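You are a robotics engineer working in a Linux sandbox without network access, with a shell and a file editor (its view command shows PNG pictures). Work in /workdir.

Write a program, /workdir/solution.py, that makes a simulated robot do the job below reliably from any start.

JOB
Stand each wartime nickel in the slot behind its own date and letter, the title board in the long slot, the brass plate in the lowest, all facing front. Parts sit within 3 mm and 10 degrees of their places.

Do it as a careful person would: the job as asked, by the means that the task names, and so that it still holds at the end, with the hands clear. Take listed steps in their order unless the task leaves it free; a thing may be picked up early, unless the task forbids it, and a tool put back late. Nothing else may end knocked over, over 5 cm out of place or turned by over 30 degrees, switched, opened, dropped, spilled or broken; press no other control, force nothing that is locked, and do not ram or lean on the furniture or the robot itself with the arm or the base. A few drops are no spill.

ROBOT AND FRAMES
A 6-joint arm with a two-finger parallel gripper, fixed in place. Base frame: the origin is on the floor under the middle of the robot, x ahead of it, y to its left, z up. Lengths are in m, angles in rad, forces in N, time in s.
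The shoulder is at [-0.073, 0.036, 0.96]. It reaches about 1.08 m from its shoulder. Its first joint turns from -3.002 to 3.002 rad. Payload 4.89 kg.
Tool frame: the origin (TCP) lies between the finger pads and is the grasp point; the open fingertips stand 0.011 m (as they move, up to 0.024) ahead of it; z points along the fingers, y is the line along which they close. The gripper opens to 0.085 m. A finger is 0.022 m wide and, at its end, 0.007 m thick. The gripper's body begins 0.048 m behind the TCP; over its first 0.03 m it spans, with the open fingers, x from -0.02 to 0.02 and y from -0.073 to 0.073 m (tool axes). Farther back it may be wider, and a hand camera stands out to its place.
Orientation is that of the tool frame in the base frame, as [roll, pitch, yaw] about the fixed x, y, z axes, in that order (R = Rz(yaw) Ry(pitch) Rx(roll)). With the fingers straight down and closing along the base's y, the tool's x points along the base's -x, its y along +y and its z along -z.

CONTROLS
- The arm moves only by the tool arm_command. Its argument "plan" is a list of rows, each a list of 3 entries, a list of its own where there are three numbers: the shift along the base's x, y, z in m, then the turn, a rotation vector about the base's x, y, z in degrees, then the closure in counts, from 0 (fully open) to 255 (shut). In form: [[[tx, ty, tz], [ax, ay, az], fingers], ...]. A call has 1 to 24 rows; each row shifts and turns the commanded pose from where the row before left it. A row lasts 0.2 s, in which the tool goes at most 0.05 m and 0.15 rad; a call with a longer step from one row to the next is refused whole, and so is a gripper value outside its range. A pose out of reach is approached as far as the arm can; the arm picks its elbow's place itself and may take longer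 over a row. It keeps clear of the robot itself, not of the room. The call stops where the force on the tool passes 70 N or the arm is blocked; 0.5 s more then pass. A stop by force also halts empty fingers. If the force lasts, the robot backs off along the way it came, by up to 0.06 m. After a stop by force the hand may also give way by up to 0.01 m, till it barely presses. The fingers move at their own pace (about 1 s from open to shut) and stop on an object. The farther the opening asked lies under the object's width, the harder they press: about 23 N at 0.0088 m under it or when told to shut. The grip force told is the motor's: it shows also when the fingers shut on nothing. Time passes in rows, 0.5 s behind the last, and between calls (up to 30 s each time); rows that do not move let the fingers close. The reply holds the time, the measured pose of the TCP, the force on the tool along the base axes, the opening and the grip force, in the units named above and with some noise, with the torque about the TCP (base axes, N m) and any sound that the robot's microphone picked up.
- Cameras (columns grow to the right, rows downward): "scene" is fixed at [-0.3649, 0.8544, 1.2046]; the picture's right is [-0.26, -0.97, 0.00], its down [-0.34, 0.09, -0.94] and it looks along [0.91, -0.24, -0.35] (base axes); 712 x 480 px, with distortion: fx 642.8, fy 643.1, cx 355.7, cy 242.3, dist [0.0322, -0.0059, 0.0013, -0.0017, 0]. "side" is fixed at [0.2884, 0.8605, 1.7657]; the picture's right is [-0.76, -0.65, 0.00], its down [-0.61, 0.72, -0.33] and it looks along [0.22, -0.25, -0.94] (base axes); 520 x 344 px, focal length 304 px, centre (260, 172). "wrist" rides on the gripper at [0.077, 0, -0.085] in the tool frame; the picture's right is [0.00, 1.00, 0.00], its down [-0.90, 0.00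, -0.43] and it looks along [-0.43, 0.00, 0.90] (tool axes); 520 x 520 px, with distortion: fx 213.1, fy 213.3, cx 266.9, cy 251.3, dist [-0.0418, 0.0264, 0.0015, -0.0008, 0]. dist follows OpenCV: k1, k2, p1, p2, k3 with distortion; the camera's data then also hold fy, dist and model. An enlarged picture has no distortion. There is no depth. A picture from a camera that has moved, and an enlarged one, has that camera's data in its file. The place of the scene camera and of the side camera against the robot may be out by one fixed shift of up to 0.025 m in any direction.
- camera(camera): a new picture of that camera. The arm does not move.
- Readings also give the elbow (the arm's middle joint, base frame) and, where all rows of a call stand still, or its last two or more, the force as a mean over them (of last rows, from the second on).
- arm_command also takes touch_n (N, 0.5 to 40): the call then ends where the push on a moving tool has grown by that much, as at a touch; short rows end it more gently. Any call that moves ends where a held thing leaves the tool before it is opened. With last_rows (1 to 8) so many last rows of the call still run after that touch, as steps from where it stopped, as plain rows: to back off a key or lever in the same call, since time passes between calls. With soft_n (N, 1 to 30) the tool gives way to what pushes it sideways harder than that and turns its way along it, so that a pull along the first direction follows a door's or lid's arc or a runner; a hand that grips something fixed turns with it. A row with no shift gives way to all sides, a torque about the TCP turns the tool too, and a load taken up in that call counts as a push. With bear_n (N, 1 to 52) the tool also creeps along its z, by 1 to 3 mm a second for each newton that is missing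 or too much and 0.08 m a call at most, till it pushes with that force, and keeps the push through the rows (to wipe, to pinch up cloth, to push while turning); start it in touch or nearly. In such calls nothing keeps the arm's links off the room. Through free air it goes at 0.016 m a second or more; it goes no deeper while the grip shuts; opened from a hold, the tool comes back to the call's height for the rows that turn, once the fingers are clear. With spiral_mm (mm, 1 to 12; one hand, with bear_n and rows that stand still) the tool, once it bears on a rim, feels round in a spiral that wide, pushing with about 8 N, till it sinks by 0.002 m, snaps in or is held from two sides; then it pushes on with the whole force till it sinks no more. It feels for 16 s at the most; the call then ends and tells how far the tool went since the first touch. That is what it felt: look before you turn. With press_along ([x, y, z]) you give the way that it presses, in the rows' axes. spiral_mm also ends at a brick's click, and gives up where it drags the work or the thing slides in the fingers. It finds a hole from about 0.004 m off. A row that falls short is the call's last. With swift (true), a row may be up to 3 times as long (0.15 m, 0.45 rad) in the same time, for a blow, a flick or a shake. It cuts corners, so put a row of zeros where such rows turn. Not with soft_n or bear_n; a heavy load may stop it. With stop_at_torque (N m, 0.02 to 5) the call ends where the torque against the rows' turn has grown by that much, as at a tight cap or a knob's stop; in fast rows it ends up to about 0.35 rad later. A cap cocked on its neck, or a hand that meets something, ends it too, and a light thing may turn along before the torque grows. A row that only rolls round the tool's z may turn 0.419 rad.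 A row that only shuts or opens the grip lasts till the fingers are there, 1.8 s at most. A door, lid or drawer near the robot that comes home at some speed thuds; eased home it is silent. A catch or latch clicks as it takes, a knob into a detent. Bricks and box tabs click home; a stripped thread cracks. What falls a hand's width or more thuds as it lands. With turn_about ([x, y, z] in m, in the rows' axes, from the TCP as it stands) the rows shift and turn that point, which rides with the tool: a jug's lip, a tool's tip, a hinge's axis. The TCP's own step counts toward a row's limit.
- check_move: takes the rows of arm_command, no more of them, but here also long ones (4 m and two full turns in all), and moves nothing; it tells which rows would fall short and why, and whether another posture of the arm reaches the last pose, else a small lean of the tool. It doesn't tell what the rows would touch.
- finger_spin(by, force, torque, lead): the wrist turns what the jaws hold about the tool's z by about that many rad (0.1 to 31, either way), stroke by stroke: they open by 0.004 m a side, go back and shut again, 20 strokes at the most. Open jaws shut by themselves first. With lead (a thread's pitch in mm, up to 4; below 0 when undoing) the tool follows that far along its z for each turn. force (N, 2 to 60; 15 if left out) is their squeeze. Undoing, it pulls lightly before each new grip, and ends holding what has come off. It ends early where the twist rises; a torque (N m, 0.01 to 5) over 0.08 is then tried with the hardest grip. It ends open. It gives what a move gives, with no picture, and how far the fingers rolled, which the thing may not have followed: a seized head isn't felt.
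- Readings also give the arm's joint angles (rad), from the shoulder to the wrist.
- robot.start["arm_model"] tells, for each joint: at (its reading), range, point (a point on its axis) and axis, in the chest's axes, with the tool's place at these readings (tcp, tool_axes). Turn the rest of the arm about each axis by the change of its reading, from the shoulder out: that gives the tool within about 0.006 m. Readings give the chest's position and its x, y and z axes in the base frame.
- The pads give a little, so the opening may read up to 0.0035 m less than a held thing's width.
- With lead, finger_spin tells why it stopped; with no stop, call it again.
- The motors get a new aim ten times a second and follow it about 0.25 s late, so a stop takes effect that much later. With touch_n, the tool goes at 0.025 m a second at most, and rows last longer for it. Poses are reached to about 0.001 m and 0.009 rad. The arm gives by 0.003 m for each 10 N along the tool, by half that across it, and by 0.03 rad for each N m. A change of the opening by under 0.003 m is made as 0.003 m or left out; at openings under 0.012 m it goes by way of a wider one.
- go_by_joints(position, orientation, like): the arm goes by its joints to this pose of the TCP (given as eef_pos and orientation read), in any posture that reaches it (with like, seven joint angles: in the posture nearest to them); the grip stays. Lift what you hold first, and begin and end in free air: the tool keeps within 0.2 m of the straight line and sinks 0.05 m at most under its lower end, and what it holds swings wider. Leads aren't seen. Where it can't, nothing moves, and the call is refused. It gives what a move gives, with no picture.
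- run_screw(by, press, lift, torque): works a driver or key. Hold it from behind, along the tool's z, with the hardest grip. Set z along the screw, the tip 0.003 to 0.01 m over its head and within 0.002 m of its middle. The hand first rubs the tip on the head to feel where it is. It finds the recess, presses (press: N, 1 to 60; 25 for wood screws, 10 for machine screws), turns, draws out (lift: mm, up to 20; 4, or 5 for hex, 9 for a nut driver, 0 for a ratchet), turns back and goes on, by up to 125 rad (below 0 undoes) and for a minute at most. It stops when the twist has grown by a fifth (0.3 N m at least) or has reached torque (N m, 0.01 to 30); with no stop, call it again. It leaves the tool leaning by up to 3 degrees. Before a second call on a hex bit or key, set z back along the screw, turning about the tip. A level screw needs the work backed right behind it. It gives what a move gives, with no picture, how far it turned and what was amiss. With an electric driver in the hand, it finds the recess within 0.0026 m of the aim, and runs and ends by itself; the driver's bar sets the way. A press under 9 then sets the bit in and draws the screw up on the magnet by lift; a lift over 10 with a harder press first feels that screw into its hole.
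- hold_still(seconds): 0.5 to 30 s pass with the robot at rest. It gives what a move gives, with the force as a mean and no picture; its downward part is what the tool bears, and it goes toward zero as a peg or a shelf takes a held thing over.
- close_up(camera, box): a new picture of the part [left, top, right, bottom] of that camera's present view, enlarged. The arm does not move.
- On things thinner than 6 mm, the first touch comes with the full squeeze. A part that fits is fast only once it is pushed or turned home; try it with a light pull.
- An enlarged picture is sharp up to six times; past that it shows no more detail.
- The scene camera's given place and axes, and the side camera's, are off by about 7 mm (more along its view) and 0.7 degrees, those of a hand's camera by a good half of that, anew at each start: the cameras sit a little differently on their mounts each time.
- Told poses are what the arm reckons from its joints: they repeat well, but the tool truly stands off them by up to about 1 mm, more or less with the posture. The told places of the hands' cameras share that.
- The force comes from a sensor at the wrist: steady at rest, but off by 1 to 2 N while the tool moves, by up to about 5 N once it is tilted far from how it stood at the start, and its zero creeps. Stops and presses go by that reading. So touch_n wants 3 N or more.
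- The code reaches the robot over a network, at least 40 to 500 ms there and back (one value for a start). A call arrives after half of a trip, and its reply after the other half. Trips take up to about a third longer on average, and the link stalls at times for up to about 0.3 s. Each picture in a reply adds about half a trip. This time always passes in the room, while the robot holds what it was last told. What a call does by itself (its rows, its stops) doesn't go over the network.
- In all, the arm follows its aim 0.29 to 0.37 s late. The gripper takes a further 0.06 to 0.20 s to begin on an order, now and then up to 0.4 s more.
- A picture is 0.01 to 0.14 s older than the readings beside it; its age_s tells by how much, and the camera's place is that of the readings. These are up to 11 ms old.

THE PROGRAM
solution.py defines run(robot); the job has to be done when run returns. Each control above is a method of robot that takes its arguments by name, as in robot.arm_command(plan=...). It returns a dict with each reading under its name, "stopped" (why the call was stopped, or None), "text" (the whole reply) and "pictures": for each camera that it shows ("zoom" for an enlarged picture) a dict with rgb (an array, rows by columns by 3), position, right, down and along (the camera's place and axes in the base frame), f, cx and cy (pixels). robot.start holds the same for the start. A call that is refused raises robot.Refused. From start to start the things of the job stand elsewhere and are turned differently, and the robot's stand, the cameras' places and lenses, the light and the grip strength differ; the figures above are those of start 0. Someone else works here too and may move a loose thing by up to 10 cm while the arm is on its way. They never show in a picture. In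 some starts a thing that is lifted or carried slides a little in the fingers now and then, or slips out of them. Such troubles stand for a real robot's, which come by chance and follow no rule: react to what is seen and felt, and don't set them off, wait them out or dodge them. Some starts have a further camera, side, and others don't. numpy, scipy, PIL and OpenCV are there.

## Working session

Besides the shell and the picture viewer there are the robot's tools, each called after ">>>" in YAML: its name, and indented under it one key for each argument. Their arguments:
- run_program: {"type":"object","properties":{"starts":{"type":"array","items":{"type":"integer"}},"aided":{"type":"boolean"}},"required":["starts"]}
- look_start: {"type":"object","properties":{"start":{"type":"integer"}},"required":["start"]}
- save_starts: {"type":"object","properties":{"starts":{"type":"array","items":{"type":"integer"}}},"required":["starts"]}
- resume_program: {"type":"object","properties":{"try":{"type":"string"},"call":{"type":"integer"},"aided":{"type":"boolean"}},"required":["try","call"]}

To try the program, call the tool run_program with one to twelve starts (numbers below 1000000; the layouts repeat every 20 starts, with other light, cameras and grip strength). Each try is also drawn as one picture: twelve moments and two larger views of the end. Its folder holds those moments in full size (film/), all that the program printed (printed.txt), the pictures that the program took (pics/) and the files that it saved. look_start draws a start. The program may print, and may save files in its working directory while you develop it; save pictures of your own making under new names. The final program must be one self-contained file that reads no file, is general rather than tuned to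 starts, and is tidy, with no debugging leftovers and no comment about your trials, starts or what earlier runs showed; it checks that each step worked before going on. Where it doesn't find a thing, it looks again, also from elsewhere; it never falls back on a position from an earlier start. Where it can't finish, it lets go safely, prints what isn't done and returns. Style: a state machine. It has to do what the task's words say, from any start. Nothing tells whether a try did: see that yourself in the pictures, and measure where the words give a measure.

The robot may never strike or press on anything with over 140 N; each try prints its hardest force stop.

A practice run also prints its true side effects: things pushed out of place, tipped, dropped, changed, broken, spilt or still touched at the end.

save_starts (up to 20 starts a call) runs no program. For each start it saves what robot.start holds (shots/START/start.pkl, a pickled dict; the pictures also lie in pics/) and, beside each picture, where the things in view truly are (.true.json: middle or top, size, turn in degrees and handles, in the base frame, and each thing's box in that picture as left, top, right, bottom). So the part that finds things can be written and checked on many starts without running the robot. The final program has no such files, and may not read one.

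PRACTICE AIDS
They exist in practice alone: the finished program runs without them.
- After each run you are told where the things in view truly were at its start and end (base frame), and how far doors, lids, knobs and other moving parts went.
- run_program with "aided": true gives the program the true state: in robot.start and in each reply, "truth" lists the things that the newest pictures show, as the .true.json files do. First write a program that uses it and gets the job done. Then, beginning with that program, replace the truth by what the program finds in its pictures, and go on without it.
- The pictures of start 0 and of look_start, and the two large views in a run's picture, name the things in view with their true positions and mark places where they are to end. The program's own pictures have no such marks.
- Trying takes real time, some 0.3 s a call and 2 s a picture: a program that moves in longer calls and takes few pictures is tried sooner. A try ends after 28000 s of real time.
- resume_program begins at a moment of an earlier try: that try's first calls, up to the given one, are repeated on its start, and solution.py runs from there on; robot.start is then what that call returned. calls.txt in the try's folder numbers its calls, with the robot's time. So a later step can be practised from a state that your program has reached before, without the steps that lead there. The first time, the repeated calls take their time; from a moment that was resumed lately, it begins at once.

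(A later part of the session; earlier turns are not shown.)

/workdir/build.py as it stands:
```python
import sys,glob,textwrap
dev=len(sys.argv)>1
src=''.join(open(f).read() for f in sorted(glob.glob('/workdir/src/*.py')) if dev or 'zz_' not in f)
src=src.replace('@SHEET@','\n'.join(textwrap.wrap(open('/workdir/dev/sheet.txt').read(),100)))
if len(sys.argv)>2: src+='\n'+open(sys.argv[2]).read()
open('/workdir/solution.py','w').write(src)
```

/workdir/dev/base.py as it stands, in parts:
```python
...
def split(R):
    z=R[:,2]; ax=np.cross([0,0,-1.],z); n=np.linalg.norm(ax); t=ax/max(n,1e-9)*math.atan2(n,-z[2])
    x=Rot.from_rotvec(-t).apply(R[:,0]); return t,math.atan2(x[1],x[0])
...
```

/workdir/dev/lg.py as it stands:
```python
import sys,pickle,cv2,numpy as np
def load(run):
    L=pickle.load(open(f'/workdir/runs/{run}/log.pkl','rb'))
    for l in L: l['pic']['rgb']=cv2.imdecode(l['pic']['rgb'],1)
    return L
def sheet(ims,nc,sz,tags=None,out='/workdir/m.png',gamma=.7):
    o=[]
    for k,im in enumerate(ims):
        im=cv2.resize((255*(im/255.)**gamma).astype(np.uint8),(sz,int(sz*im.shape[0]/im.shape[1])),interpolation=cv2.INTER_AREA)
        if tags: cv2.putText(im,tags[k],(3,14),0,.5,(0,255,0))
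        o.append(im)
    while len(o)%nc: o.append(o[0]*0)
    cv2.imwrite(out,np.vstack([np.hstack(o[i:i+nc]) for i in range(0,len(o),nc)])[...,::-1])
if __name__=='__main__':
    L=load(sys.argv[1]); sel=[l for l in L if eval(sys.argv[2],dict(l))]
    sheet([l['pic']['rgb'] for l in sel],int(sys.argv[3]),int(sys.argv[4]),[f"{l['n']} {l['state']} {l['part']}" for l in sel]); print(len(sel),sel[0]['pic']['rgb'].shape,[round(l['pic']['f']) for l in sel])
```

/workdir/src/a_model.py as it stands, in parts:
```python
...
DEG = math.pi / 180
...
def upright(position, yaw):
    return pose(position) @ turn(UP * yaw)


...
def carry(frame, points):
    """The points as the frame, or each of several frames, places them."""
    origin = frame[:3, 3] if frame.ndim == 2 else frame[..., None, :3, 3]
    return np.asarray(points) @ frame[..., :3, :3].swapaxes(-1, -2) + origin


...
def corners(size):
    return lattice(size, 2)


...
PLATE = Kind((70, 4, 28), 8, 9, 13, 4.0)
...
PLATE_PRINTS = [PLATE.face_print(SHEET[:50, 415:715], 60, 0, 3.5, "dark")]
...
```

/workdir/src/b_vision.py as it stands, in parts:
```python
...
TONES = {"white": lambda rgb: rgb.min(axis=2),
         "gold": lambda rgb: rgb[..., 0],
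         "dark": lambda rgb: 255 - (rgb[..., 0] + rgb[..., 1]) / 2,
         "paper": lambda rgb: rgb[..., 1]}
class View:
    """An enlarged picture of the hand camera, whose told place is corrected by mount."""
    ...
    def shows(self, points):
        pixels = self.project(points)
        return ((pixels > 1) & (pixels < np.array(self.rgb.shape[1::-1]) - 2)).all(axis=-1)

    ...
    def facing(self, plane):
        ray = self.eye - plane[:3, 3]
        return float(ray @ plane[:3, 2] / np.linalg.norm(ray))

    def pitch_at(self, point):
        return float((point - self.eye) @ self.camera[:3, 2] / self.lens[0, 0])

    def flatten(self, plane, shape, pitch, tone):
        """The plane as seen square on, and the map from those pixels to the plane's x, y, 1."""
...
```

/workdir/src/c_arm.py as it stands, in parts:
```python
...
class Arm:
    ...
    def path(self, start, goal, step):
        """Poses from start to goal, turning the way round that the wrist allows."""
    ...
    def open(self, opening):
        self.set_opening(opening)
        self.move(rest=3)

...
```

View /workdir/m5.png

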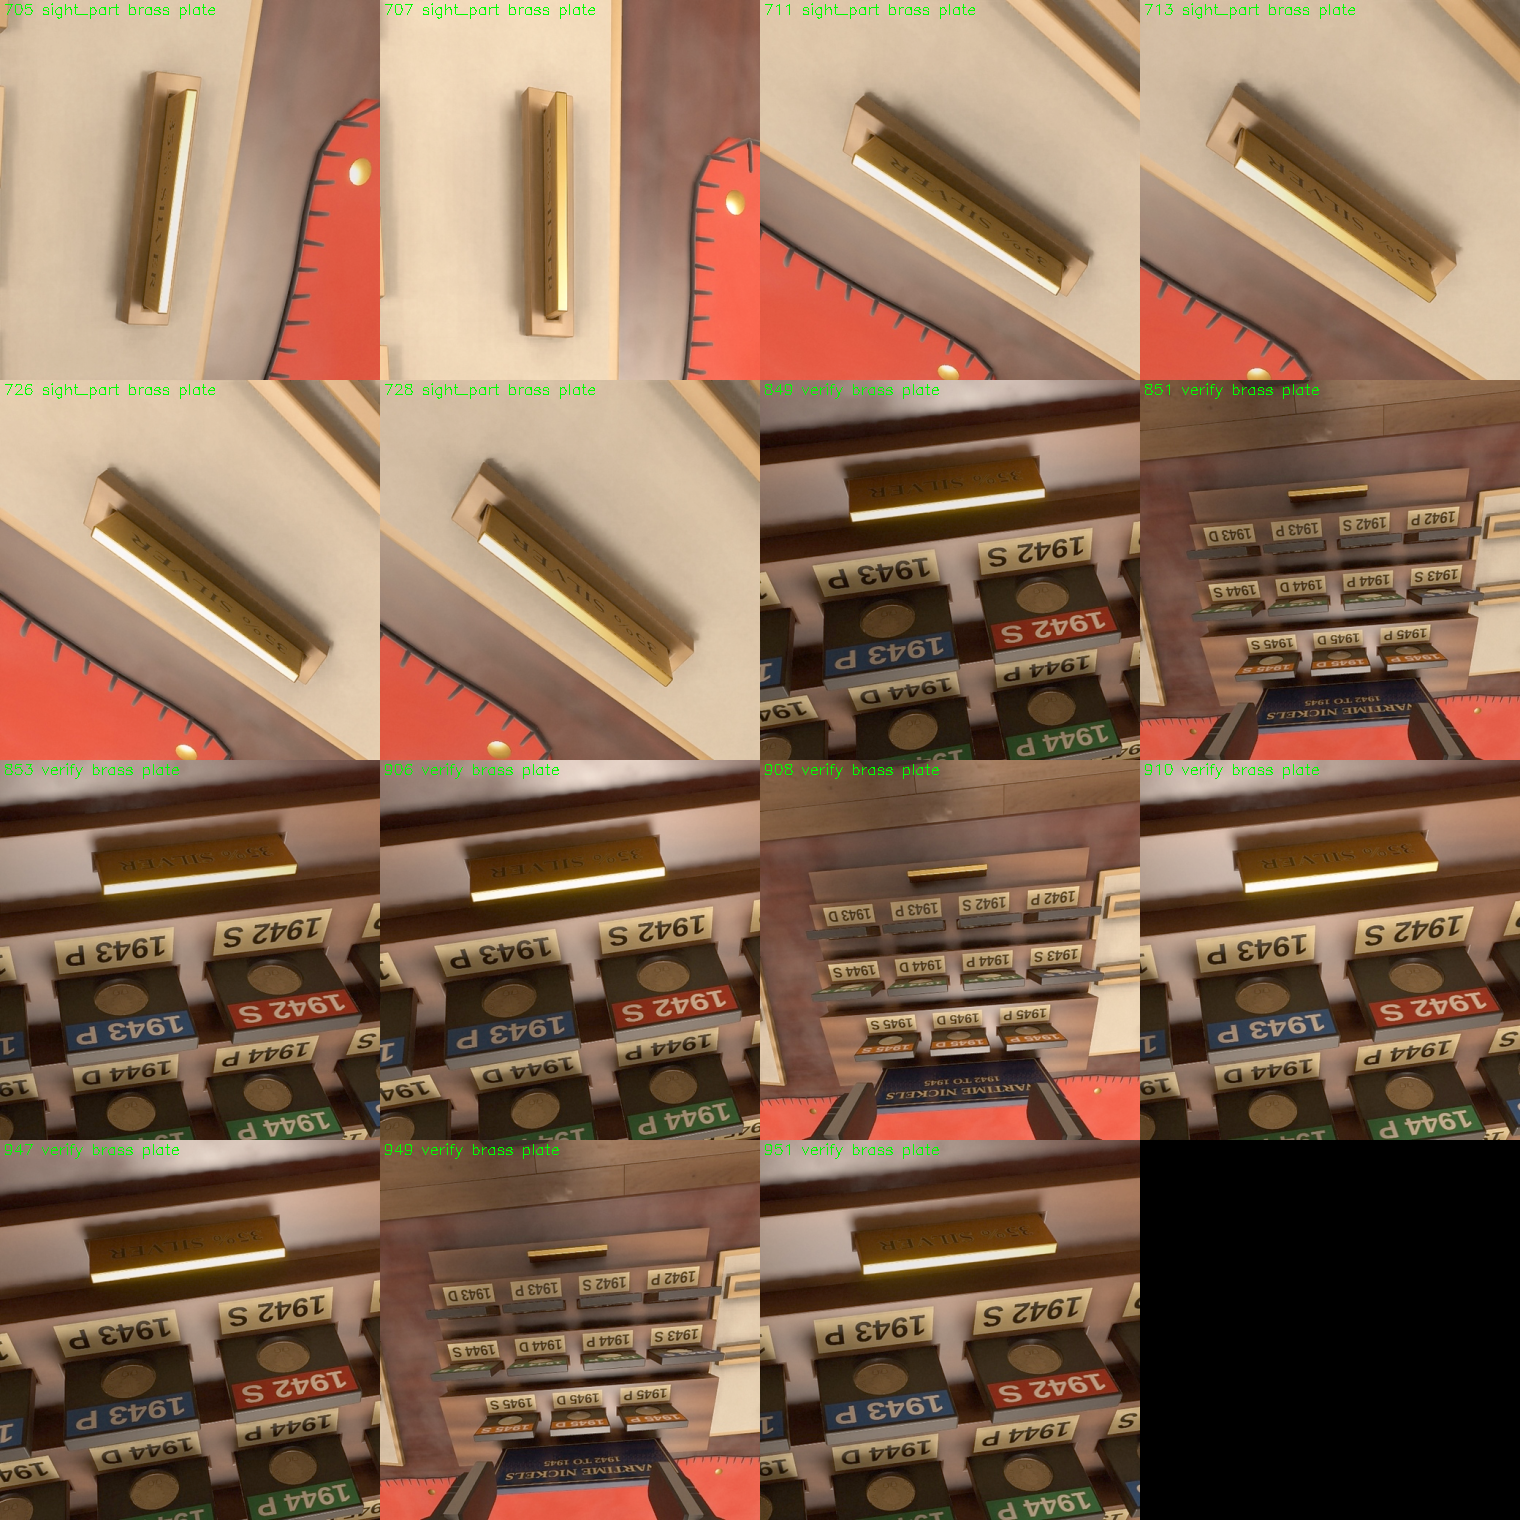

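```bash
cd /workdir && cat > dev/tr.py <<'E'
import sys,pickle,numpy as np
L=pickle.load(open(f'/workdir/runs/{sys.argv[1]}/log.pkl','rb'))
keys=sys.argv[2].split(',')
last={}
for l in L:
    for t in l['truth'] or []:
        if any(k in t['name'] for k in keys):
            v=np.r_[np.array(t['centre'])*1000,t['yaw'],t['tilt']]
            if t['name'] not in last or np.abs(v-last[t['name']]).max()>float(sys.argv[3]):
                print(l['n'],l['state'],l['part'],'|',t['name'],v.round(1)); last[t['name']]=v
E
python3 dev/tr.py 012_start5 tray,stand,brass 2.5; ls runs/012_start5; python3 -c "
import pickle
L=pickle.load(open('/workdir/runs/012_start5/log.pkl','rb')); print(L[12]['truth'])"
```

```text
2 find_stand None | stepped coin stand [441. 602. 795. -46.   0.]
2 find_stand None | brass plate [311. 861. 782. -44.   0.]
167 verify 1945 P | stepped coin stand [437. 602. 795. -46.   0.]
259 sight_slot 1942 S | brass plate [306. 856. 782. -44.   9.]
466 search 1944 P | stepped coin stand [434. 603. 795. -46.   0.]
471 search 1944 P | coin tray [965. 372. 773. -45.   0.]
767 sight_slot brass plate | brass plate [ 449.  612.  948. -140.    0.]
771 search brass plate | brass plate [367. 545. 784. -45.   7.]
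791 sight_slot brass plate | brass plate [ 448.  603.  941. -140.    4.]
795 search brass plate | brass plate [374. 539. 784. -45.   7.]
816 sight_slot brass plate | brass plate [447. 614. 956. -46.   4.]
849 verify brass plate | brass plate [371. 541. 780. -46.   0.]
871 search brass plate | brass plate [372. 542. 780. -46.   7.]
894 sight_slot brass plate | brass plate [453. 627. 966. -45.   3.]
906 verify brass plate | brass plate [371. 541. 780. -45.   0.]
935 sight_slot brass plate | brass plate [446. 617. 952. -45.   2.]
947 verify brass plate | brass plate [371. 541. 780. -45.   0.]
981 sight_slot brass plate | brass plate [453. 614. 956. -51.   6.]
990 sight_slot brass plate | brass plate [453. 611. 952. -51.   6.]
1002 verify brass plate | brass plate [371. 541. 780. -46.   0.]
1037 search brass plate | brass plate [306. 114.   2.  -2.  90.]
calls.txt
dev.txt
film
film.png
log.pkl
pics
printed.txt
solution.py
[{'name': 'stepped coin stand', 'centre': [0.441, 0.602, 0.795], 'size': [0.26, 0.2, 0.07], 'yaw': -46.0, 'tilt': 0, 'foot_top_z': [0.76, 0.83]}, {'name': 'wartime nickel holder', 'centre': [0.639, 0.436, 0.793], 'size': [0.05, 0.006, 0.05], 'yaw': -56.0, 'tilt': 0, 'foot_top_z': [0.768, 0.818]}, {'name': 'wartime nickel holder', 'centre': [0.215, 0.763, 0.793], 'size': [0.05, 0.006, 0.05], 'yaw': -45.0, 'tilt': 0, 'foot_top_z': [0.768, 0.818]}, {'name': 'wartime nickel holder', 'centre': [0.629, 0.333, 0.793], 'size': [0.05, 0.006, 0.05], 'yaw': -56.0, 'tilt': 0, 'foot_top_z': [0.768, 0.818]}, {'name': 'wartime nickel holder', 'centre': [0.204, 0.866, 0.793], 'size': [0.05, 0.006, 0.05], 'yaw': -45.0, 'tilt': 0, 'foot_top_z': [0.768, 0.818]}, {'name': 'wartime nickel holder', 'centre': [0.318, 0.754, 0.793], 'size': [0.05, 0.006, 0.05], 'yaw': -45.0, 'tilt':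 0, 'foot_top_z': [0.768, 0.818]}, {'name': 'wartime nickel holder', 'centre': [0.684, 0.37, 0.793], 'size': [0.05, 0.006, 0.05], 'yaw': -56.0, 'tilt': 0, 'foot_top_z': [0.768, 0.818]}, {'name': 'wartime nickel holder', 'centre': [0.158, 0.819, 0.793], 'size': [0.05, 0.006, 0.05], 'yaw': -45.0, 'tilt': 0, 'foot_top_z': [0.768, 0.818]}, {'name': 'wartime nickel holder', 'centre': [0.584, 0.399, 0.793], 'size': [0.05, 0.006, 0.05], 'yaw': -56.0, 'tilt': 0, 'foot_top_z': [0.768, 0.818]}, {'name': 'wartime nickel holder', 'centre': [0.675, 0.267, 0.793], 'size': [0.05, 0.006, 0.05], 'yaw': -56.0, 'tilt': 0, 'foot_top_z': [0.768, 0.818]}, {'name': 'wartime nickel holder', 'centre': [0.459, 0.649, 0.946], 'size': [0.05, 0.006, 0.05], 'yaw': -120.0, 'tilt': 0, 'foot_top_z': [0.921, 0.971]}, {'name': 'wartime nickel holder', 'centre': [0.261, 0.81, 0.793], 'size': [0.05, 0.006, 0.05], 'yaw': -45.0, 'tilt': 0, 'foot_top_z': [0.768, 0.818]}, {'name': 'title board', 'centre': [0.742, 0.41, 0.81], 'size': [0.16, 0.006, 0.085], 'yaw': -56.0, 'tilt': 0, 'foot_top_z': [0.768, 0.853]}, {'name': 'brass plate', 'centre': [0.31, 0.86, 0.782], 'size': [0.07, 0.004, 0.028], 'yaw': -45.0, 'tilt': 0, 'foot_top_z': [0.768, 0.796]}, {'name': 'first nickel board', 'centre': [0.262, 0.811, 0.768], 'size': [0.24, 0.2, 0.017], 'yaw': -45.0, 'tilt': 0, 'foot_top_z': [0.76, 0.777]}, {'name': 'nickel', 'centre': [0.635, 0.846, 0.763], 'size': [0.021, 0.021, 0.002], 'yaw': -45.0, 'tilt': 0, 'foot_top_z': [0.762, 0.764]}]
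```

View /workdir/m.png

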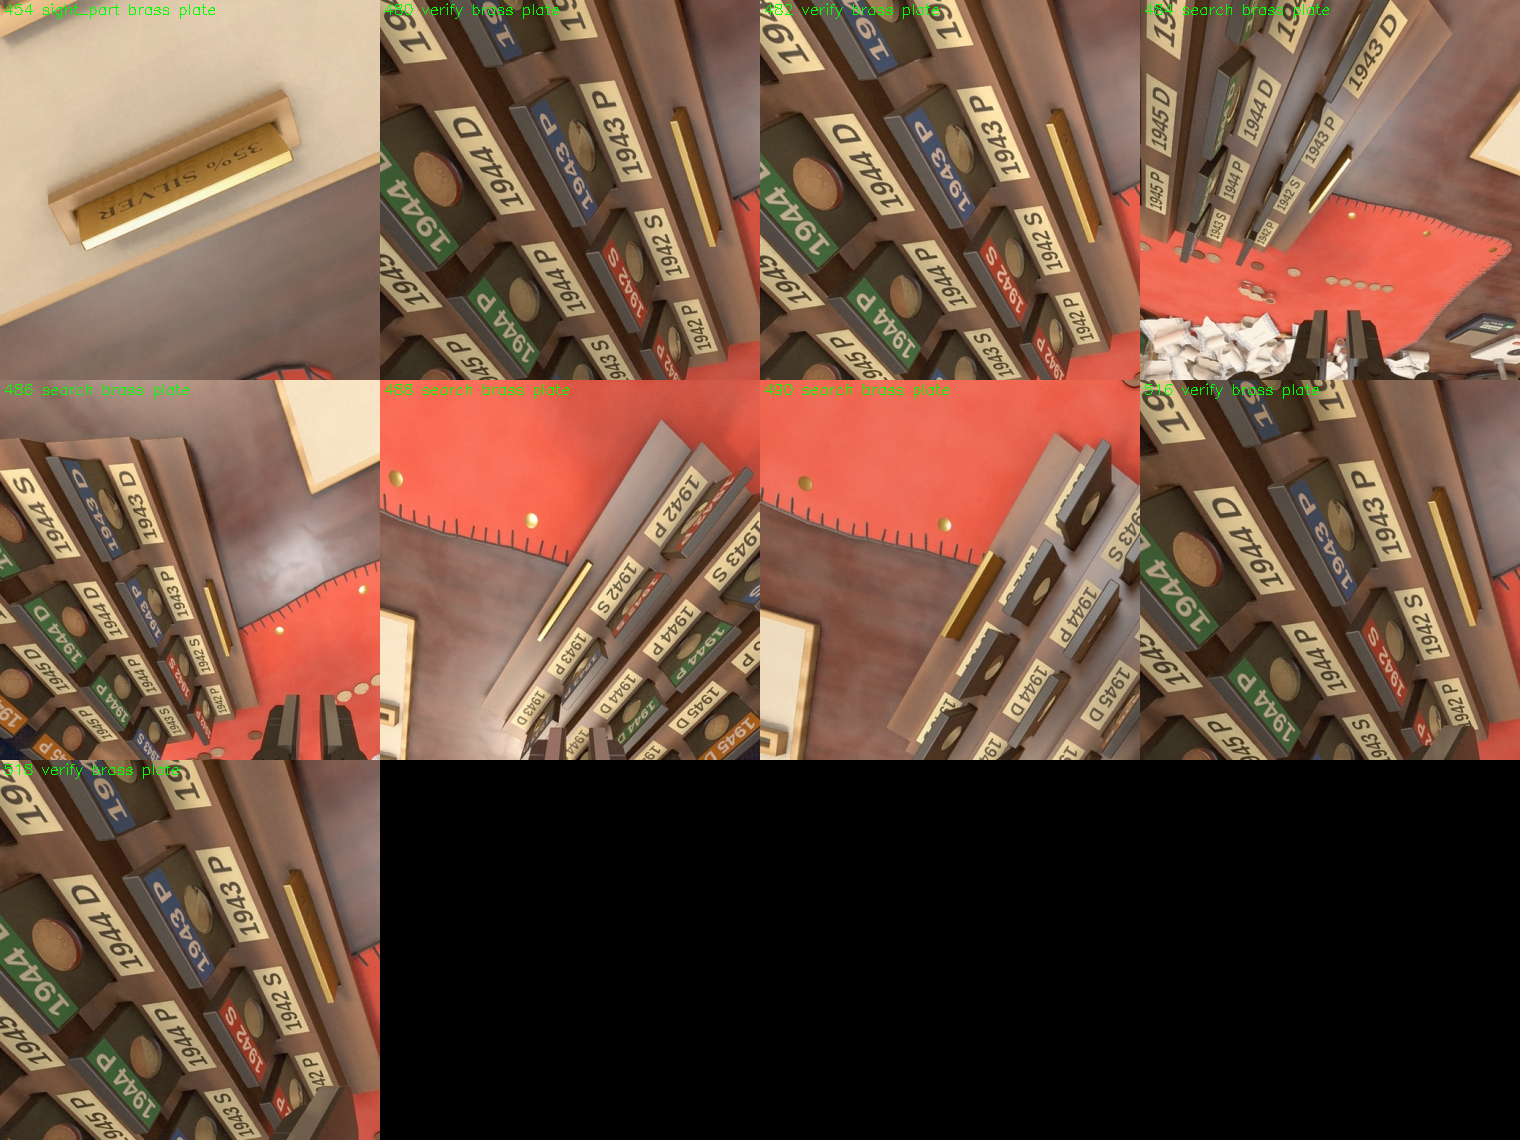

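```bash
cd /workdir && python3 dev/tr.py 012_start5 "nickel board,stand" 1.5; sed -n 1,3p runs/012_start5/calls.txt | cut -c1-300; sed -n 178,204p runs/012_start5/calls.txt | cut -c1-200; python3 dev/tr.py 012_start4 "nickel board,stand" 1.5; python3 dev/tr.py 012_start0 "nickel board,stand" 1.5;python3 dev/tr.py 012_start6 "nickel board,stand" 1.5
```

```text
2 find_stand None | stepped coin stand [441. 602. 795. -46.   0.]
2 find_stand None | second nickel board [685. 371. 774. -56.   0.]
4 calibrate None | first nickel board [263. 812. 768. -44.   0.]
118 verify 1945 D | stepped coin stand [439. 602. 795. -46.   0.]
167 verify 1945 P | stepped coin stand [437. 602. 795. -46.   0.]
259 sight_slot 1942 S | first nickel board [260. 809. 768. -44.   0.]
295 sight_slot 1943 P | second nickel board [683. 370. 774. -55.   0.]
466 search 1944 P | stepped coin stand [434. 603. 795. -46.   0.]
513 sight_slot 1944 D | first nickel board [258. 808. 768. -44.   0.]
767 sight_slot brass plate | first nickel board [256. 805. 768. -44.   0.]
1 5.5 s arm_command
2 5.7 s close_up
3 10.4 s arm_command
178 370.9 s arm_command
179 372.2 s arm_command
180 373.5 s arm_command
181 375.5 s arm_command
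182 377.0 s arm_command
183 379.1 s arm_command
184 382.2 s arm_command
185 382.4 s close_up
186 386.7 s arm_command
187 386.9 s close_up
188 391.2 s arm_command
189 391.4 s close_up
190 395.2 s arm_command
191 395.5 s close_up
192 403.0 s arm_command
193 403.2 s close_up
194 405.7 s arm_command
195 406.0 s close_up
196 410.2 s arm_command
197 410.5 s close_up
198 416.3 s arm_command
199 420.8 s arm_command
200 421.0 s close_up
201 435.9 s arm_command
202 436.2 s close_up
203 442.4 s arm_command
204 445.3 s arm_command
2 find_stand None | stepped coin stand [487. 620. 795. -52.   0.]
2 find_stand None | second nickel board [714. 411. 774. -42.   0.]
4 calibrate None | first nickel board [290. 868. 768. -51.   0.]
297 search 1943 S | stepped coin stand [483. 622. 795. -52.   0.]
2 find_stand None | stepped coin stand [515. 667. 795. -49.   0.]
2 find_stand None | second nickel board [735. 490. 774. -43.   0.]
4 calibrate None | first nickel board [319. 874. 768. -44.   0.]
2 find_stand None | stepped coin stand [ 635.  682.  796. -155.    1.]
2 find_stand None | second nickel board [798. 394. 774. -56.   0.]
16 survey None | first nickel board [324. 837. 768. -47.   0.]
144 sight_part 1942 S | first nickel board [322. 835. 768. -47.   0.]
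174 sight_part 1943 P | second nickel board [795. 392. 774. -56.   0.]
308 verify 1944 D | first nickel board [320. 833. 768. -47.   0.]
341 sight_part title board | second nickel board [793. 391. 774. -56.   0.]
```

```bash
cd /workdir
cat > solution.py <<'E'
import numpy as np
def run(robot):
    r=robot.start; print(r['text'][:600]); z0=r['eef_pos'][2]; c=255
    def show(tag,r): print(tag, np.round((np.array(r['eef_pos'])-robot.start['eef_pos'])*1000,1), np.round(r['orientation'],3), r['force'], r.get('stopped'))
    Z=[[0,0,0],[0,0,0],c]
    show('start',r)
    show('still',robot.arm_command(plan=[Z]*2))
    show('up12',robot.arm_command(plan=[[[0,0,.004],[0,0,0],c]]*3+[Z]*2))
    show('up4',robot.arm_command(plan=[[[0,0,.004],[0,0,0],c]]))
    show('still',robot.arm_command(plan=[Z]*2))
    r=robot.arm_command(plan=[[[0,0,-.003],[0,0,0],c]]*10,touch_n=5); show('touch',r); print(r['text'][:300])
    r=robot.arm_command(plan=[Z]*12,bear_n=19,soft_n=1,press_along=[0,0,-1]); show('press19',r); print(r['text'][:300])
    show('up12',robot.arm_command(plan=[[[0,0,.004],[0,0,0],c]]*3+[Z]*2))
    r=robot.arm_command(plan=[[[0,0,-.003],[0,0,0],c]]*10,touch_n=5); show('touch',r)
    show('up12',robot.arm_command(plan=[[[0,0,.004],[0,0,0],c]]*3+[Z]*2))
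    r=robot.arm_command(plan=[Z]*12,bear_n=7,soft_n=1,press_along=[0,0,-1]); show('press7',r)
    show('up12',robot.arm_command(plan=[[[0,0,.004],[0,0,0],c]]*3+[Z]*2))
E
```

```text
(no output)
```

>>> resume_program:
  try: "012_start6"
  call: 48

```text
start 6: the program ran to its end; ended at 141 s after 11 calls; force stops 0; side effects: wnd is still touched; picture: runs/013_start6/film.png
truly, at the start (base frame, m): stepped coin stand middle [0.635, 0.682, 0.796], turned -155.0 degrees; wartime nickel holder middle [0.752, 0.46, 0.793], turned -56.0 degrees; wartime nickel holder middle [0.274, 0.791, 0.793], turned -47.0 degrees; wartime nickel holder middle [0.741, 0.356, 0.793], turned -56.0 degrees; wartime nickel holder middle [0.268, 0.894, 0.793], turned -47.0 degrees; wartime nickel holder middle [0.377, 0.777, 0.793], turned -47.0 degrees; wartime nickel holder middle [0.796, 0.393, 0.793], turned -56.0 degrees; wartime nickel holder middle [0.22, 0.849, 0.793], turned -47.0 degrees; wartime nickel holder middle [0.697, 0.423, 0.793], turned -56.0 degrees; wartime nickel holder middle [0.786, 0.29, 0.793], turned -56.0 degrees; wartime nickel holder middle [0.329, 0.732, 0.793], turned -47.0 degrees; wartime nickel holder middle [0.323, 0.836, 0.793], turned -47.0 degrees; title board middle [0.854, 0.432, 0.81], turned -56.0 degrees; brass plate middle [0.374, 0.883, 0.782], turned -47.0 degrees
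truly, at the end (base frame, m): stepped coin stand middle [0.635, 0.682, 0.796], turned -155.0 degrees; wartime nickel holder middle [0.752, 0.46, 0.793], turned -56.0 degrees; wartime nickel holder middle [0.274, 0.79, 0.793], turned -47.0 degrees; wartime nickel holder middle [0.741, 0.356, 0.793], turned -56.0 degrees; wartime nickel holder middle [0.268, 0.894, 0.793], turned -47.0 degrees; wartime nickel holder middle [0.376, 0.776, 0.793], turned -47.0 degrees; wartime nickel holder middle [0.796, 0.393, 0.793], turned -56.0 degrees; wartime nickel holder middle [0.219, 0.849, 0.793], turned -47.0 degrees; wartime nickel holder middle [0.697, 0.423, 0.793], turned -56.0 degrees; wartime nickel holder middle [0.786, 0.29, 0.793], turned -56.0 degrees; wartime nickel holder middle [0.656, 0.637, 0.856], turned -155.0 degrees; wartime nickel holder middle [0.322, 0.835, 0.793], turned -47.0 degrees; title board middle [0.854, 0.432, 0.81], turned -56.0 degrees; brass plate middle [0.374, 0.882, 0.782], turned -47.0 degrees; nickel middle [0.832, 0.794, 0.763], turned -55.0 degrees; nickel middle [0.848, 0.778, 0.763], turned -30.0 degrees
time: 120.4
eef_pos: [0.6546, 0.6364, 0.8728]
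orientation: [3.136, 0.014, -2.704]
force: [0.7, 1.0, 11.9]
mean force: [0.32, 0.01, 8.04]
moment: [0.04, 0.17, 0.03]
grip_width: 0.0063
finger_force: 26.5
joint angles: [0.665, 1.054, 0.0, 0.661, 1.73, 1.567, 0.225]
elbow: [0.3469, 0.233, 1.1699]
joints allow a turn about the tool's z of: [2.793, -3.142]
chest position: [-0.0004, -0.0002, 0.9598]
chest axes: [[1.0, 0.0, 0.0002], [0.0, 1.0, 0.0002], [-0.0002, -0.0002, 1.0]]
start [0. 0. 0.] [ 3.136  0.014 -2.704] [0.7, 1.0, 11.9] None
still [0. 0. 0.] [ 3.136  0.014 -2.702] [0.4, 0.7, 11.9] None
up12 [0.3 0.3 5.3] [ 3.138  0.012 -2.703] [0.7, 0.4, -0.6] None
up4 [-0.3 -0.6  9.5] [ 3.14   0.011 -2.703] [0.5, -0.1, -0.4] None
still [-0.3 -0.5  9.4] [ 3.14   0.011 -2.703] [0.6, 0.4, -0.4] None
touch [ 0.  -0.3  8. ] [ 3.138  0.012 -2.703] [1.0, 0.2, 0.3] stopped in row 3: the force on the tool changed by as much as was asked; the commanded pose now lies on the row's line, as far along as the tool got
time: 127.3
eef_pos: [0.6546, 0.6361, 0.8808]
orientation: [3.138, 0.012, -2.703]
force: [1.0, 0.2, 0.3]
moment: [0.08, 0.13, -0.01]
grip_width: 0.0063
finger_force: 27.1
joint angles: [0.665, 1.049, 0.0, 0.651, 1.712, 1.571, 0.227]
elbow: [0.346, 0.2329, 1.172]
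joints allow a turn about the tool's 
press19 [ 0.1  0.4 -0.2] [-3.141  0.017 -2.703] [1.1, 0.0, 18.9] None
time: 130.6
eef_pos: [0.6547, 0.6368, 0.8726]
orientation: [-3.141, 0.017, -2.703]
force: [1.1, 0.0, 18.9]
mean force: [0.24, 0.1, 14.13]
moment: [0.04, 0.15, 0.02]
grip_width: 0.0063
finger_force: 27.2
joint angles: [0.667, 1.056, 0.0, 0.661, 1.733, 1.574, 0.227]
elbow: [0.3459, 0.2342, 1.17]
joint
up12 [0.  0.6 0. ] [-3.136  0.017 -2.703] [3.4, 2.3, -1.4] None
touch [0.2 0.7 0. ] [-3.137  0.012 -2.702] [0.8, 0.8, 1.5] stopped in row 3: the force on the tool changed by as much as was asked; the commanded pose now lies on the row's line, as far along as the tool got
up12 [-0.5 -0.2 11.9] [-3.137  0.01  -2.702] [0.2, 0.1, -0.7] None
press7 [ 0.   0.6 -0.1] [ 3.138  0.012 -2.704] [-0.5, -1.6, 6.7] None
up12 [0.2 0.6 8.5] [ 3.138  0.014 -2.704] [0.6, -0.1, -0.6] None
```

```bash
cd /workdir
ls runs/012_start5/pics | head; ls runs/012_start5/pics | wc -l; python3 - <<'E'
import pickle
L=pickle.load(open('/workdir/runs/012_start5/log.pkl','rb')); print(len(L))
E
cat dev/t2.py; cat dev/lay.py
```

```text
000_scene.json
000_scene.png
000_side.json
000_side.png
000_wrist.json
000_wrist.png
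003_zoom.json
003_zoom.png
005_zoom.json
005_zoom.png
370
182
import sys,time; sys.path[:0]=['/workdir','/workdir/dev']
from lg import *
from solution import *
np.set_printoptions(precision=1,suppress=True,linewidth=200)
KIND={'wartime nickel holder':HOLDER,'title board':TITLE,'brass plate':PLATE}
def draw(im,v,F,kind,col):
    c=v.project(carry(F,corners(kind.size)))
    for i in range(8):
        for j in (1,2,4):
            if not i&j: cv2.line(im,tuple(np.round(c[i]).astype(int)),tuple(np.round(c[i+j]).astype(int)),col,1)
    cv2.circle(im,tuple(np.round(v.project(carry(F,[-kind.size[0]*.4,-.003,kind.size[2]*.4]))).astype(int)),5,col,-1)
def cases(s):
    L=load(f'011_start{s}'); mount=L[-1]['mount']; done=[]
    for i,l in enumerate(L):
        if l['state'].startswith('drop') and L[i-1]['state'].startswith('stand'):
            name=l['state'][5:]; kind=KIND[name]; views=[View(m['pic'],mount) for m in L[i:i+4]]
            before=L[i-1]; vb=View(before['pic'],mount)
            c=[t for t in before['truth'] if t['name']==name]; t0=min(c,key=lambda t:np.linalg.norm(vb.project(np.array(t['centre']))-260))
            F0=upright(t0['centre'],t0['yaw']*DEG)
            near=np.mean([v.on_level(v.eye+np.linalg.inv(v.matrix[:,:3])@[260,260,1],.78) for v in views],0)
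            T={tuple(t['centre']):t for m in L[i:i+4] for t in m['truth'] if t['name'] in KIND}
            prev=[np.array(t['centre']) for m in L[:i] for t in m['truth'] if t['name']==name and np.linalg.norm(np.array(t['centre'])-t0['centre'])>.004]
            c=[t for t in T.values() if t['name']==name]
            c=[t for t in c if not any(np.linalg.norm(p-t['centre'])<.005 for p in prev)] if kind is HOLDER else c
            tr=min(c,key=lambda t:np.linalg.norm(t['centre']-near)) if c else None
            known=[(upright(t['centre'],t['yaw']*DEG),KIND[t['name']].size) for t in T.values() if t is not tr and t['tilt']<3 and (tr is None or np.linalg.norm(np.array(t['centre'])-tr['centre'])>.004)]+[d for d in done]
            part=Part(name,kind,holder_prints(None) if kind is HOLDER else TITLE_PRINTS if kind is TITLE else PLATE_PRINTS)
            part.shade=shade_of(vb,F0,kind)
            yield views,part,known,near,tr,F0,done
if __name__=='__main__':
  ims=[];tags=[]
  for s in eval(sys.argv[1]):
    for k,(views,part,known,near,tr,F0,done) in enumerate(cases(s)):
        t=time.time(); ev=[Evidence(v,part,known) for v in views]; G=outline_guesses(ev,part.kind,near); t1=time.time()
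        if not G: print(s,k,part.name[:6],'no guesses',tr and tr['centre']); continue
        F,sc=fit_outline(ev,part.kind,G); F,seen=orient(views,part,F,F0)
        e=(F[:3,3]-tr['centre'])*1000 if tr else None
        print(s,k,part.name[:6],f"g{len(G)} sc{sc:.2f} t{t1-t:.1f}+{time.time()-t1:.1f} seen{len(seen)} err",e,f"tilt {math.degrees(math.acos(F[2,2])):.0f}/{tr and tr['tilt']} yaw {bearing(F[:,0])/DEG:.0f}/{tr and tr['yaw']} up {-F[2,1]:.1f}")
        if tr and np.linalg.norm(e)<4 and tr['tilt']>=3: done.append((F,part.kind.size))
        v=max(views,key=lambda v:abs(v.facing(F@FACE))); im=v.rgb.astype(np.uint8).copy(); draw(im,v,F,part.kind,(0,255,0)); ims.append(im); tags.append(f"{s} {k} {sc:.2f}")
  sheet(ims,7,215,tags,out=sys.argv[2],gamma=.8)
import sys,pickle,time,copy; sys.path.insert(0,'/workdir')
import solution as S
from solution import *
import kin
np.set_printoptions(precision=2,suppress=True,linewidth=200)
class R: 
    Refused=KeyboardInterrupt
    def __init__(s,k): s.start=pickle.load(open(f'/workdir/shots/{k}/start.pkl','rb'))
LEFT={"1944 D":(-80,-134),"1942 S":(0,-134),"1945 D":(80,-134),"1943 D":(-80,-68),"1945 S":(0,-68),"1943 S":(80,-68)}
RIGHT={"1945 P":(-80,-134),"1943 P":(0,-134),"1944 S":(80,-134),"1942 P":(-80,-68),"1944 P":(0,-68)}
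_P={}
_Pl=S.Planner
def _mk(arm,kind):
    if kind not in _P: _P[kind]=_Pl(arm,kind)
    p=copy.copy(_P[kind]); p.arm=arm; return p
S.Planner=_mk
def job_of(k):
    j=Job(R(k)); r=j.room; T=kin.truth(k); f=lambda n:[t for t in T if n in t['name']]
    st=f('stand')[0]; r.table=.76; r.stand=upright([*st['centre'][:2],.76],st['yaw']*DEG)
    P=r.named
    for i,d in enumerate(DATES): P[d].mouth=LABELS[i]+LABEL_TO_SLOT
    for name,arr in(('brass plate',LEFT),('title board',RIGHT)):
        t=f(name)
        if not t: print('missing',name); continue
        t=t[0]; F=upright(t['centre'],t['yaw']*DEG); P[name].pose=P[name].rest=F
        for d,(x,y) in arr.items():
            G=F@pose([x*MM,y*MM,0]); G[2,3]=.793
            h=min(f('holder'),key=lambda h:np.linalg.norm(h['centre']-G[:3,3]))
            if np.linalg.norm(h['centre']-G[:3,3])<.006: G=upright(h['centre'],h['yaw']*DEG)
            P[d].pose=P[d].rest=G
    return j
def gdesc(g,F=None):
    z=g.tool[:3,2]; s=('F' if g.by_faces else 'E' if g.force==12 else 'C')
    return s+(f"{math.degrees(math.acos(-(F@g.tool)[2,2])):.0f}" if F is not None else '')
def simulate(j,verbose=True):
    out=[]; tot=0
    for it in range(40):
        st=j.choose()
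        if st.__name__!='sight_part': break
        p=j.part; cost,g,b=j.plan(p); F=p.pose
        p.pose=b; p.berth=inverse(j.room.stand)@b if j.room.in_stand(b) else None; p.moved=True; p.placed=np.allclose(b,j.room.seat_of(p))
        out.append(f"{p.name[2:6] if p.kind is HOLDER else p.name[:2]}:{gdesc(g,F)}>{gdesc(g,p.pose)[1:]}:{cost:.0f}{'' if p.placed else '*' if j.room.in_stand(b) else '^' if is_upright(b) else '_'}")
    return st.__name__,out
```

```bash
cd /workdir && cat > dev/lg.py <<'E'
import sys,pickle,cv2,os,numpy as np
def load(run):
    L=pickle.load(open(f'/workdir/runs/{run}/log.pkl','rb'))
    fs=sorted((f for f in os.listdir(f'/workdir/runs/{run}/pics') if f.endswith('zoom.png')),key=lambda f:int(f.split('_')[0]))
    for k,l in enumerate(L):
        l['pic']['rgb']=np.ascontiguousarray(cv2.imread(f'/workdir/runs/{run}/pics/{fs[k]}')[...,::-1]) if len(fs)==len(L) else cv2.imdecode(l['pic']['rgb'],1)
    return L
def sheet(ims,nc,sz,tags=None,out='/workdir/m.png',gamma=.7):
    o=[]
    for k,im in enumerate(ims):
        im=cv2.resize((255*(im/255.)**gamma).astype(np.uint8),(sz,int(sz*im.shape[0]/im.shape[1])),interpolation=cv2.INTER_AREA)
        if tags: cv2.putText(im,tags[k],(3,14),0,.5,(0,255,0))
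        o.append(im)
    while len(o)%nc: o.append(o[0]*0)
    cv2.imwrite(out,np.vstack([np.hstack(o[i:i+nc]) for i in range(0,len(o),nc)])[...,::-1])
if __name__=='__main__':
    L=load(sys.argv[1]); sel=[l for l in L if eval(sys.argv[2],dict(l))]
    sheet([l['pic']['rgb'] for l in sel],int(sys.argv[3]),int(sys.argv[4]),[f"{l['n']} {l['state']} {l['part']}" for l in sel]); print(len(sel),sel[0]['pic']['rgb'].shape,[round(l['pic']['f']) for l in sel])
E
python3 build.py && cat > dev/b1.py <<'E'
import sys; sys.path[:0]=['/workdir','/workdir/dev']
from lg import *
from solution import *
import glob
D=[]
for run in sorted(os.listdir('/workdir/runs')):
    if not os.path.exists(f'/workdir/runs/{run}/log.pkl') or run[:3] not in('010','011','012') or run=='010_start2': continue
    try: L=load(run)
    except Exception as e: print(run,e); continue
    n=0
    for l in L:
        t=[t for t in l.get('truth') or [] if t['name']=='brass plate']
        if not t or t[0]['tilt']>2 or t[0]['centre'][2]>.79 or l.get('mount') is None: continue
        v=View(l['pic'],L[-1]['mount']); F=upright(t[0]['centre'],t[0]['yaw']*DEG)
        if v.shows(carry(F,corners(PLATE.size))).all() and v.pitch_at(F[:3,3])<.0007:
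            D.append(dict(run=run,n=l.get('n'),state=l['state'],pic=l['pic'],mount=L[-1]['mount'],F=F,instand=t[0]['centre'][2]<.7812)); n+=1
    print(run,len(L),n)
pickle.dump(D,open('/workdir/dev/plates.pkl','wb'))
print(len(D),sum(d['instand'] for d in D))
E
python3 dev/b1.py
```

```text
010_start1 74 2
010_start3 67 2
010_start4 51 0
010_start5 59 1
010_start7 130 0
011_start11 49 6
011_start12 45 8
011_start16 49 5
011_start2 49 9
011_start8 49 4
011_start9 45 7
012_start0 62 8
012_start4 84 20
012_start5 182 36
012_start6 110 9
117 64
```

```bash
cd /workdir && cat > dev/b2.py <<'E'
import sys; sys.path[:0]=['/workdir','/workdir/dev']
from lg import *
from solution import *
D=pickle.load(open('/workdir/dev/plates.pkl','rb'))
rows=[];seen={}
for d in D:
    v=View(d['pic'],d['mount']); F=d['F']; pl=F@PLATE_PRINTS[0].place; fc=v.facing(pl)
    key=(d['run'],d['instand'],round(fc*4))
    if fc<.15 or key in seen: continue
    seen[key]=1
    ch=[]
    for c in range(3):
        TONES[c]=lambda rgb,c=c:rgb[...,c]; ch.append(v.flatten(pl,(70,270),.0003,c)[0])
    im=np.dstack(ch); R,G,B=ch
    def nm(x): m=x[20:50,30:240]; return np.repeat(np.clip(128+(x-np.median(m))/(m.std()*5+1e-6)*255,0,255)[...,None],3,2)
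    r=np.hstack([255*(im/255)**.7,nm(-(R+G)),nm(B-R),nm(np.log(B+10)-np.log(R+10)),nm(-R)]).astype(np.uint8).copy()
    cv2.putText(r,f"{d['run'][2:]} {fc:.2f} {np.median(im[20:50,30:240],axis=(0,1)).astype(int)}",(2,10),0,.4,(0,255,0)); rows.append(r)
print(len(rows)); cv2.imwrite('/workdir/m.png',np.vstack(rows[-22:])[...,::-1])
E
python3 dev/b2.py
```

```text
28
```

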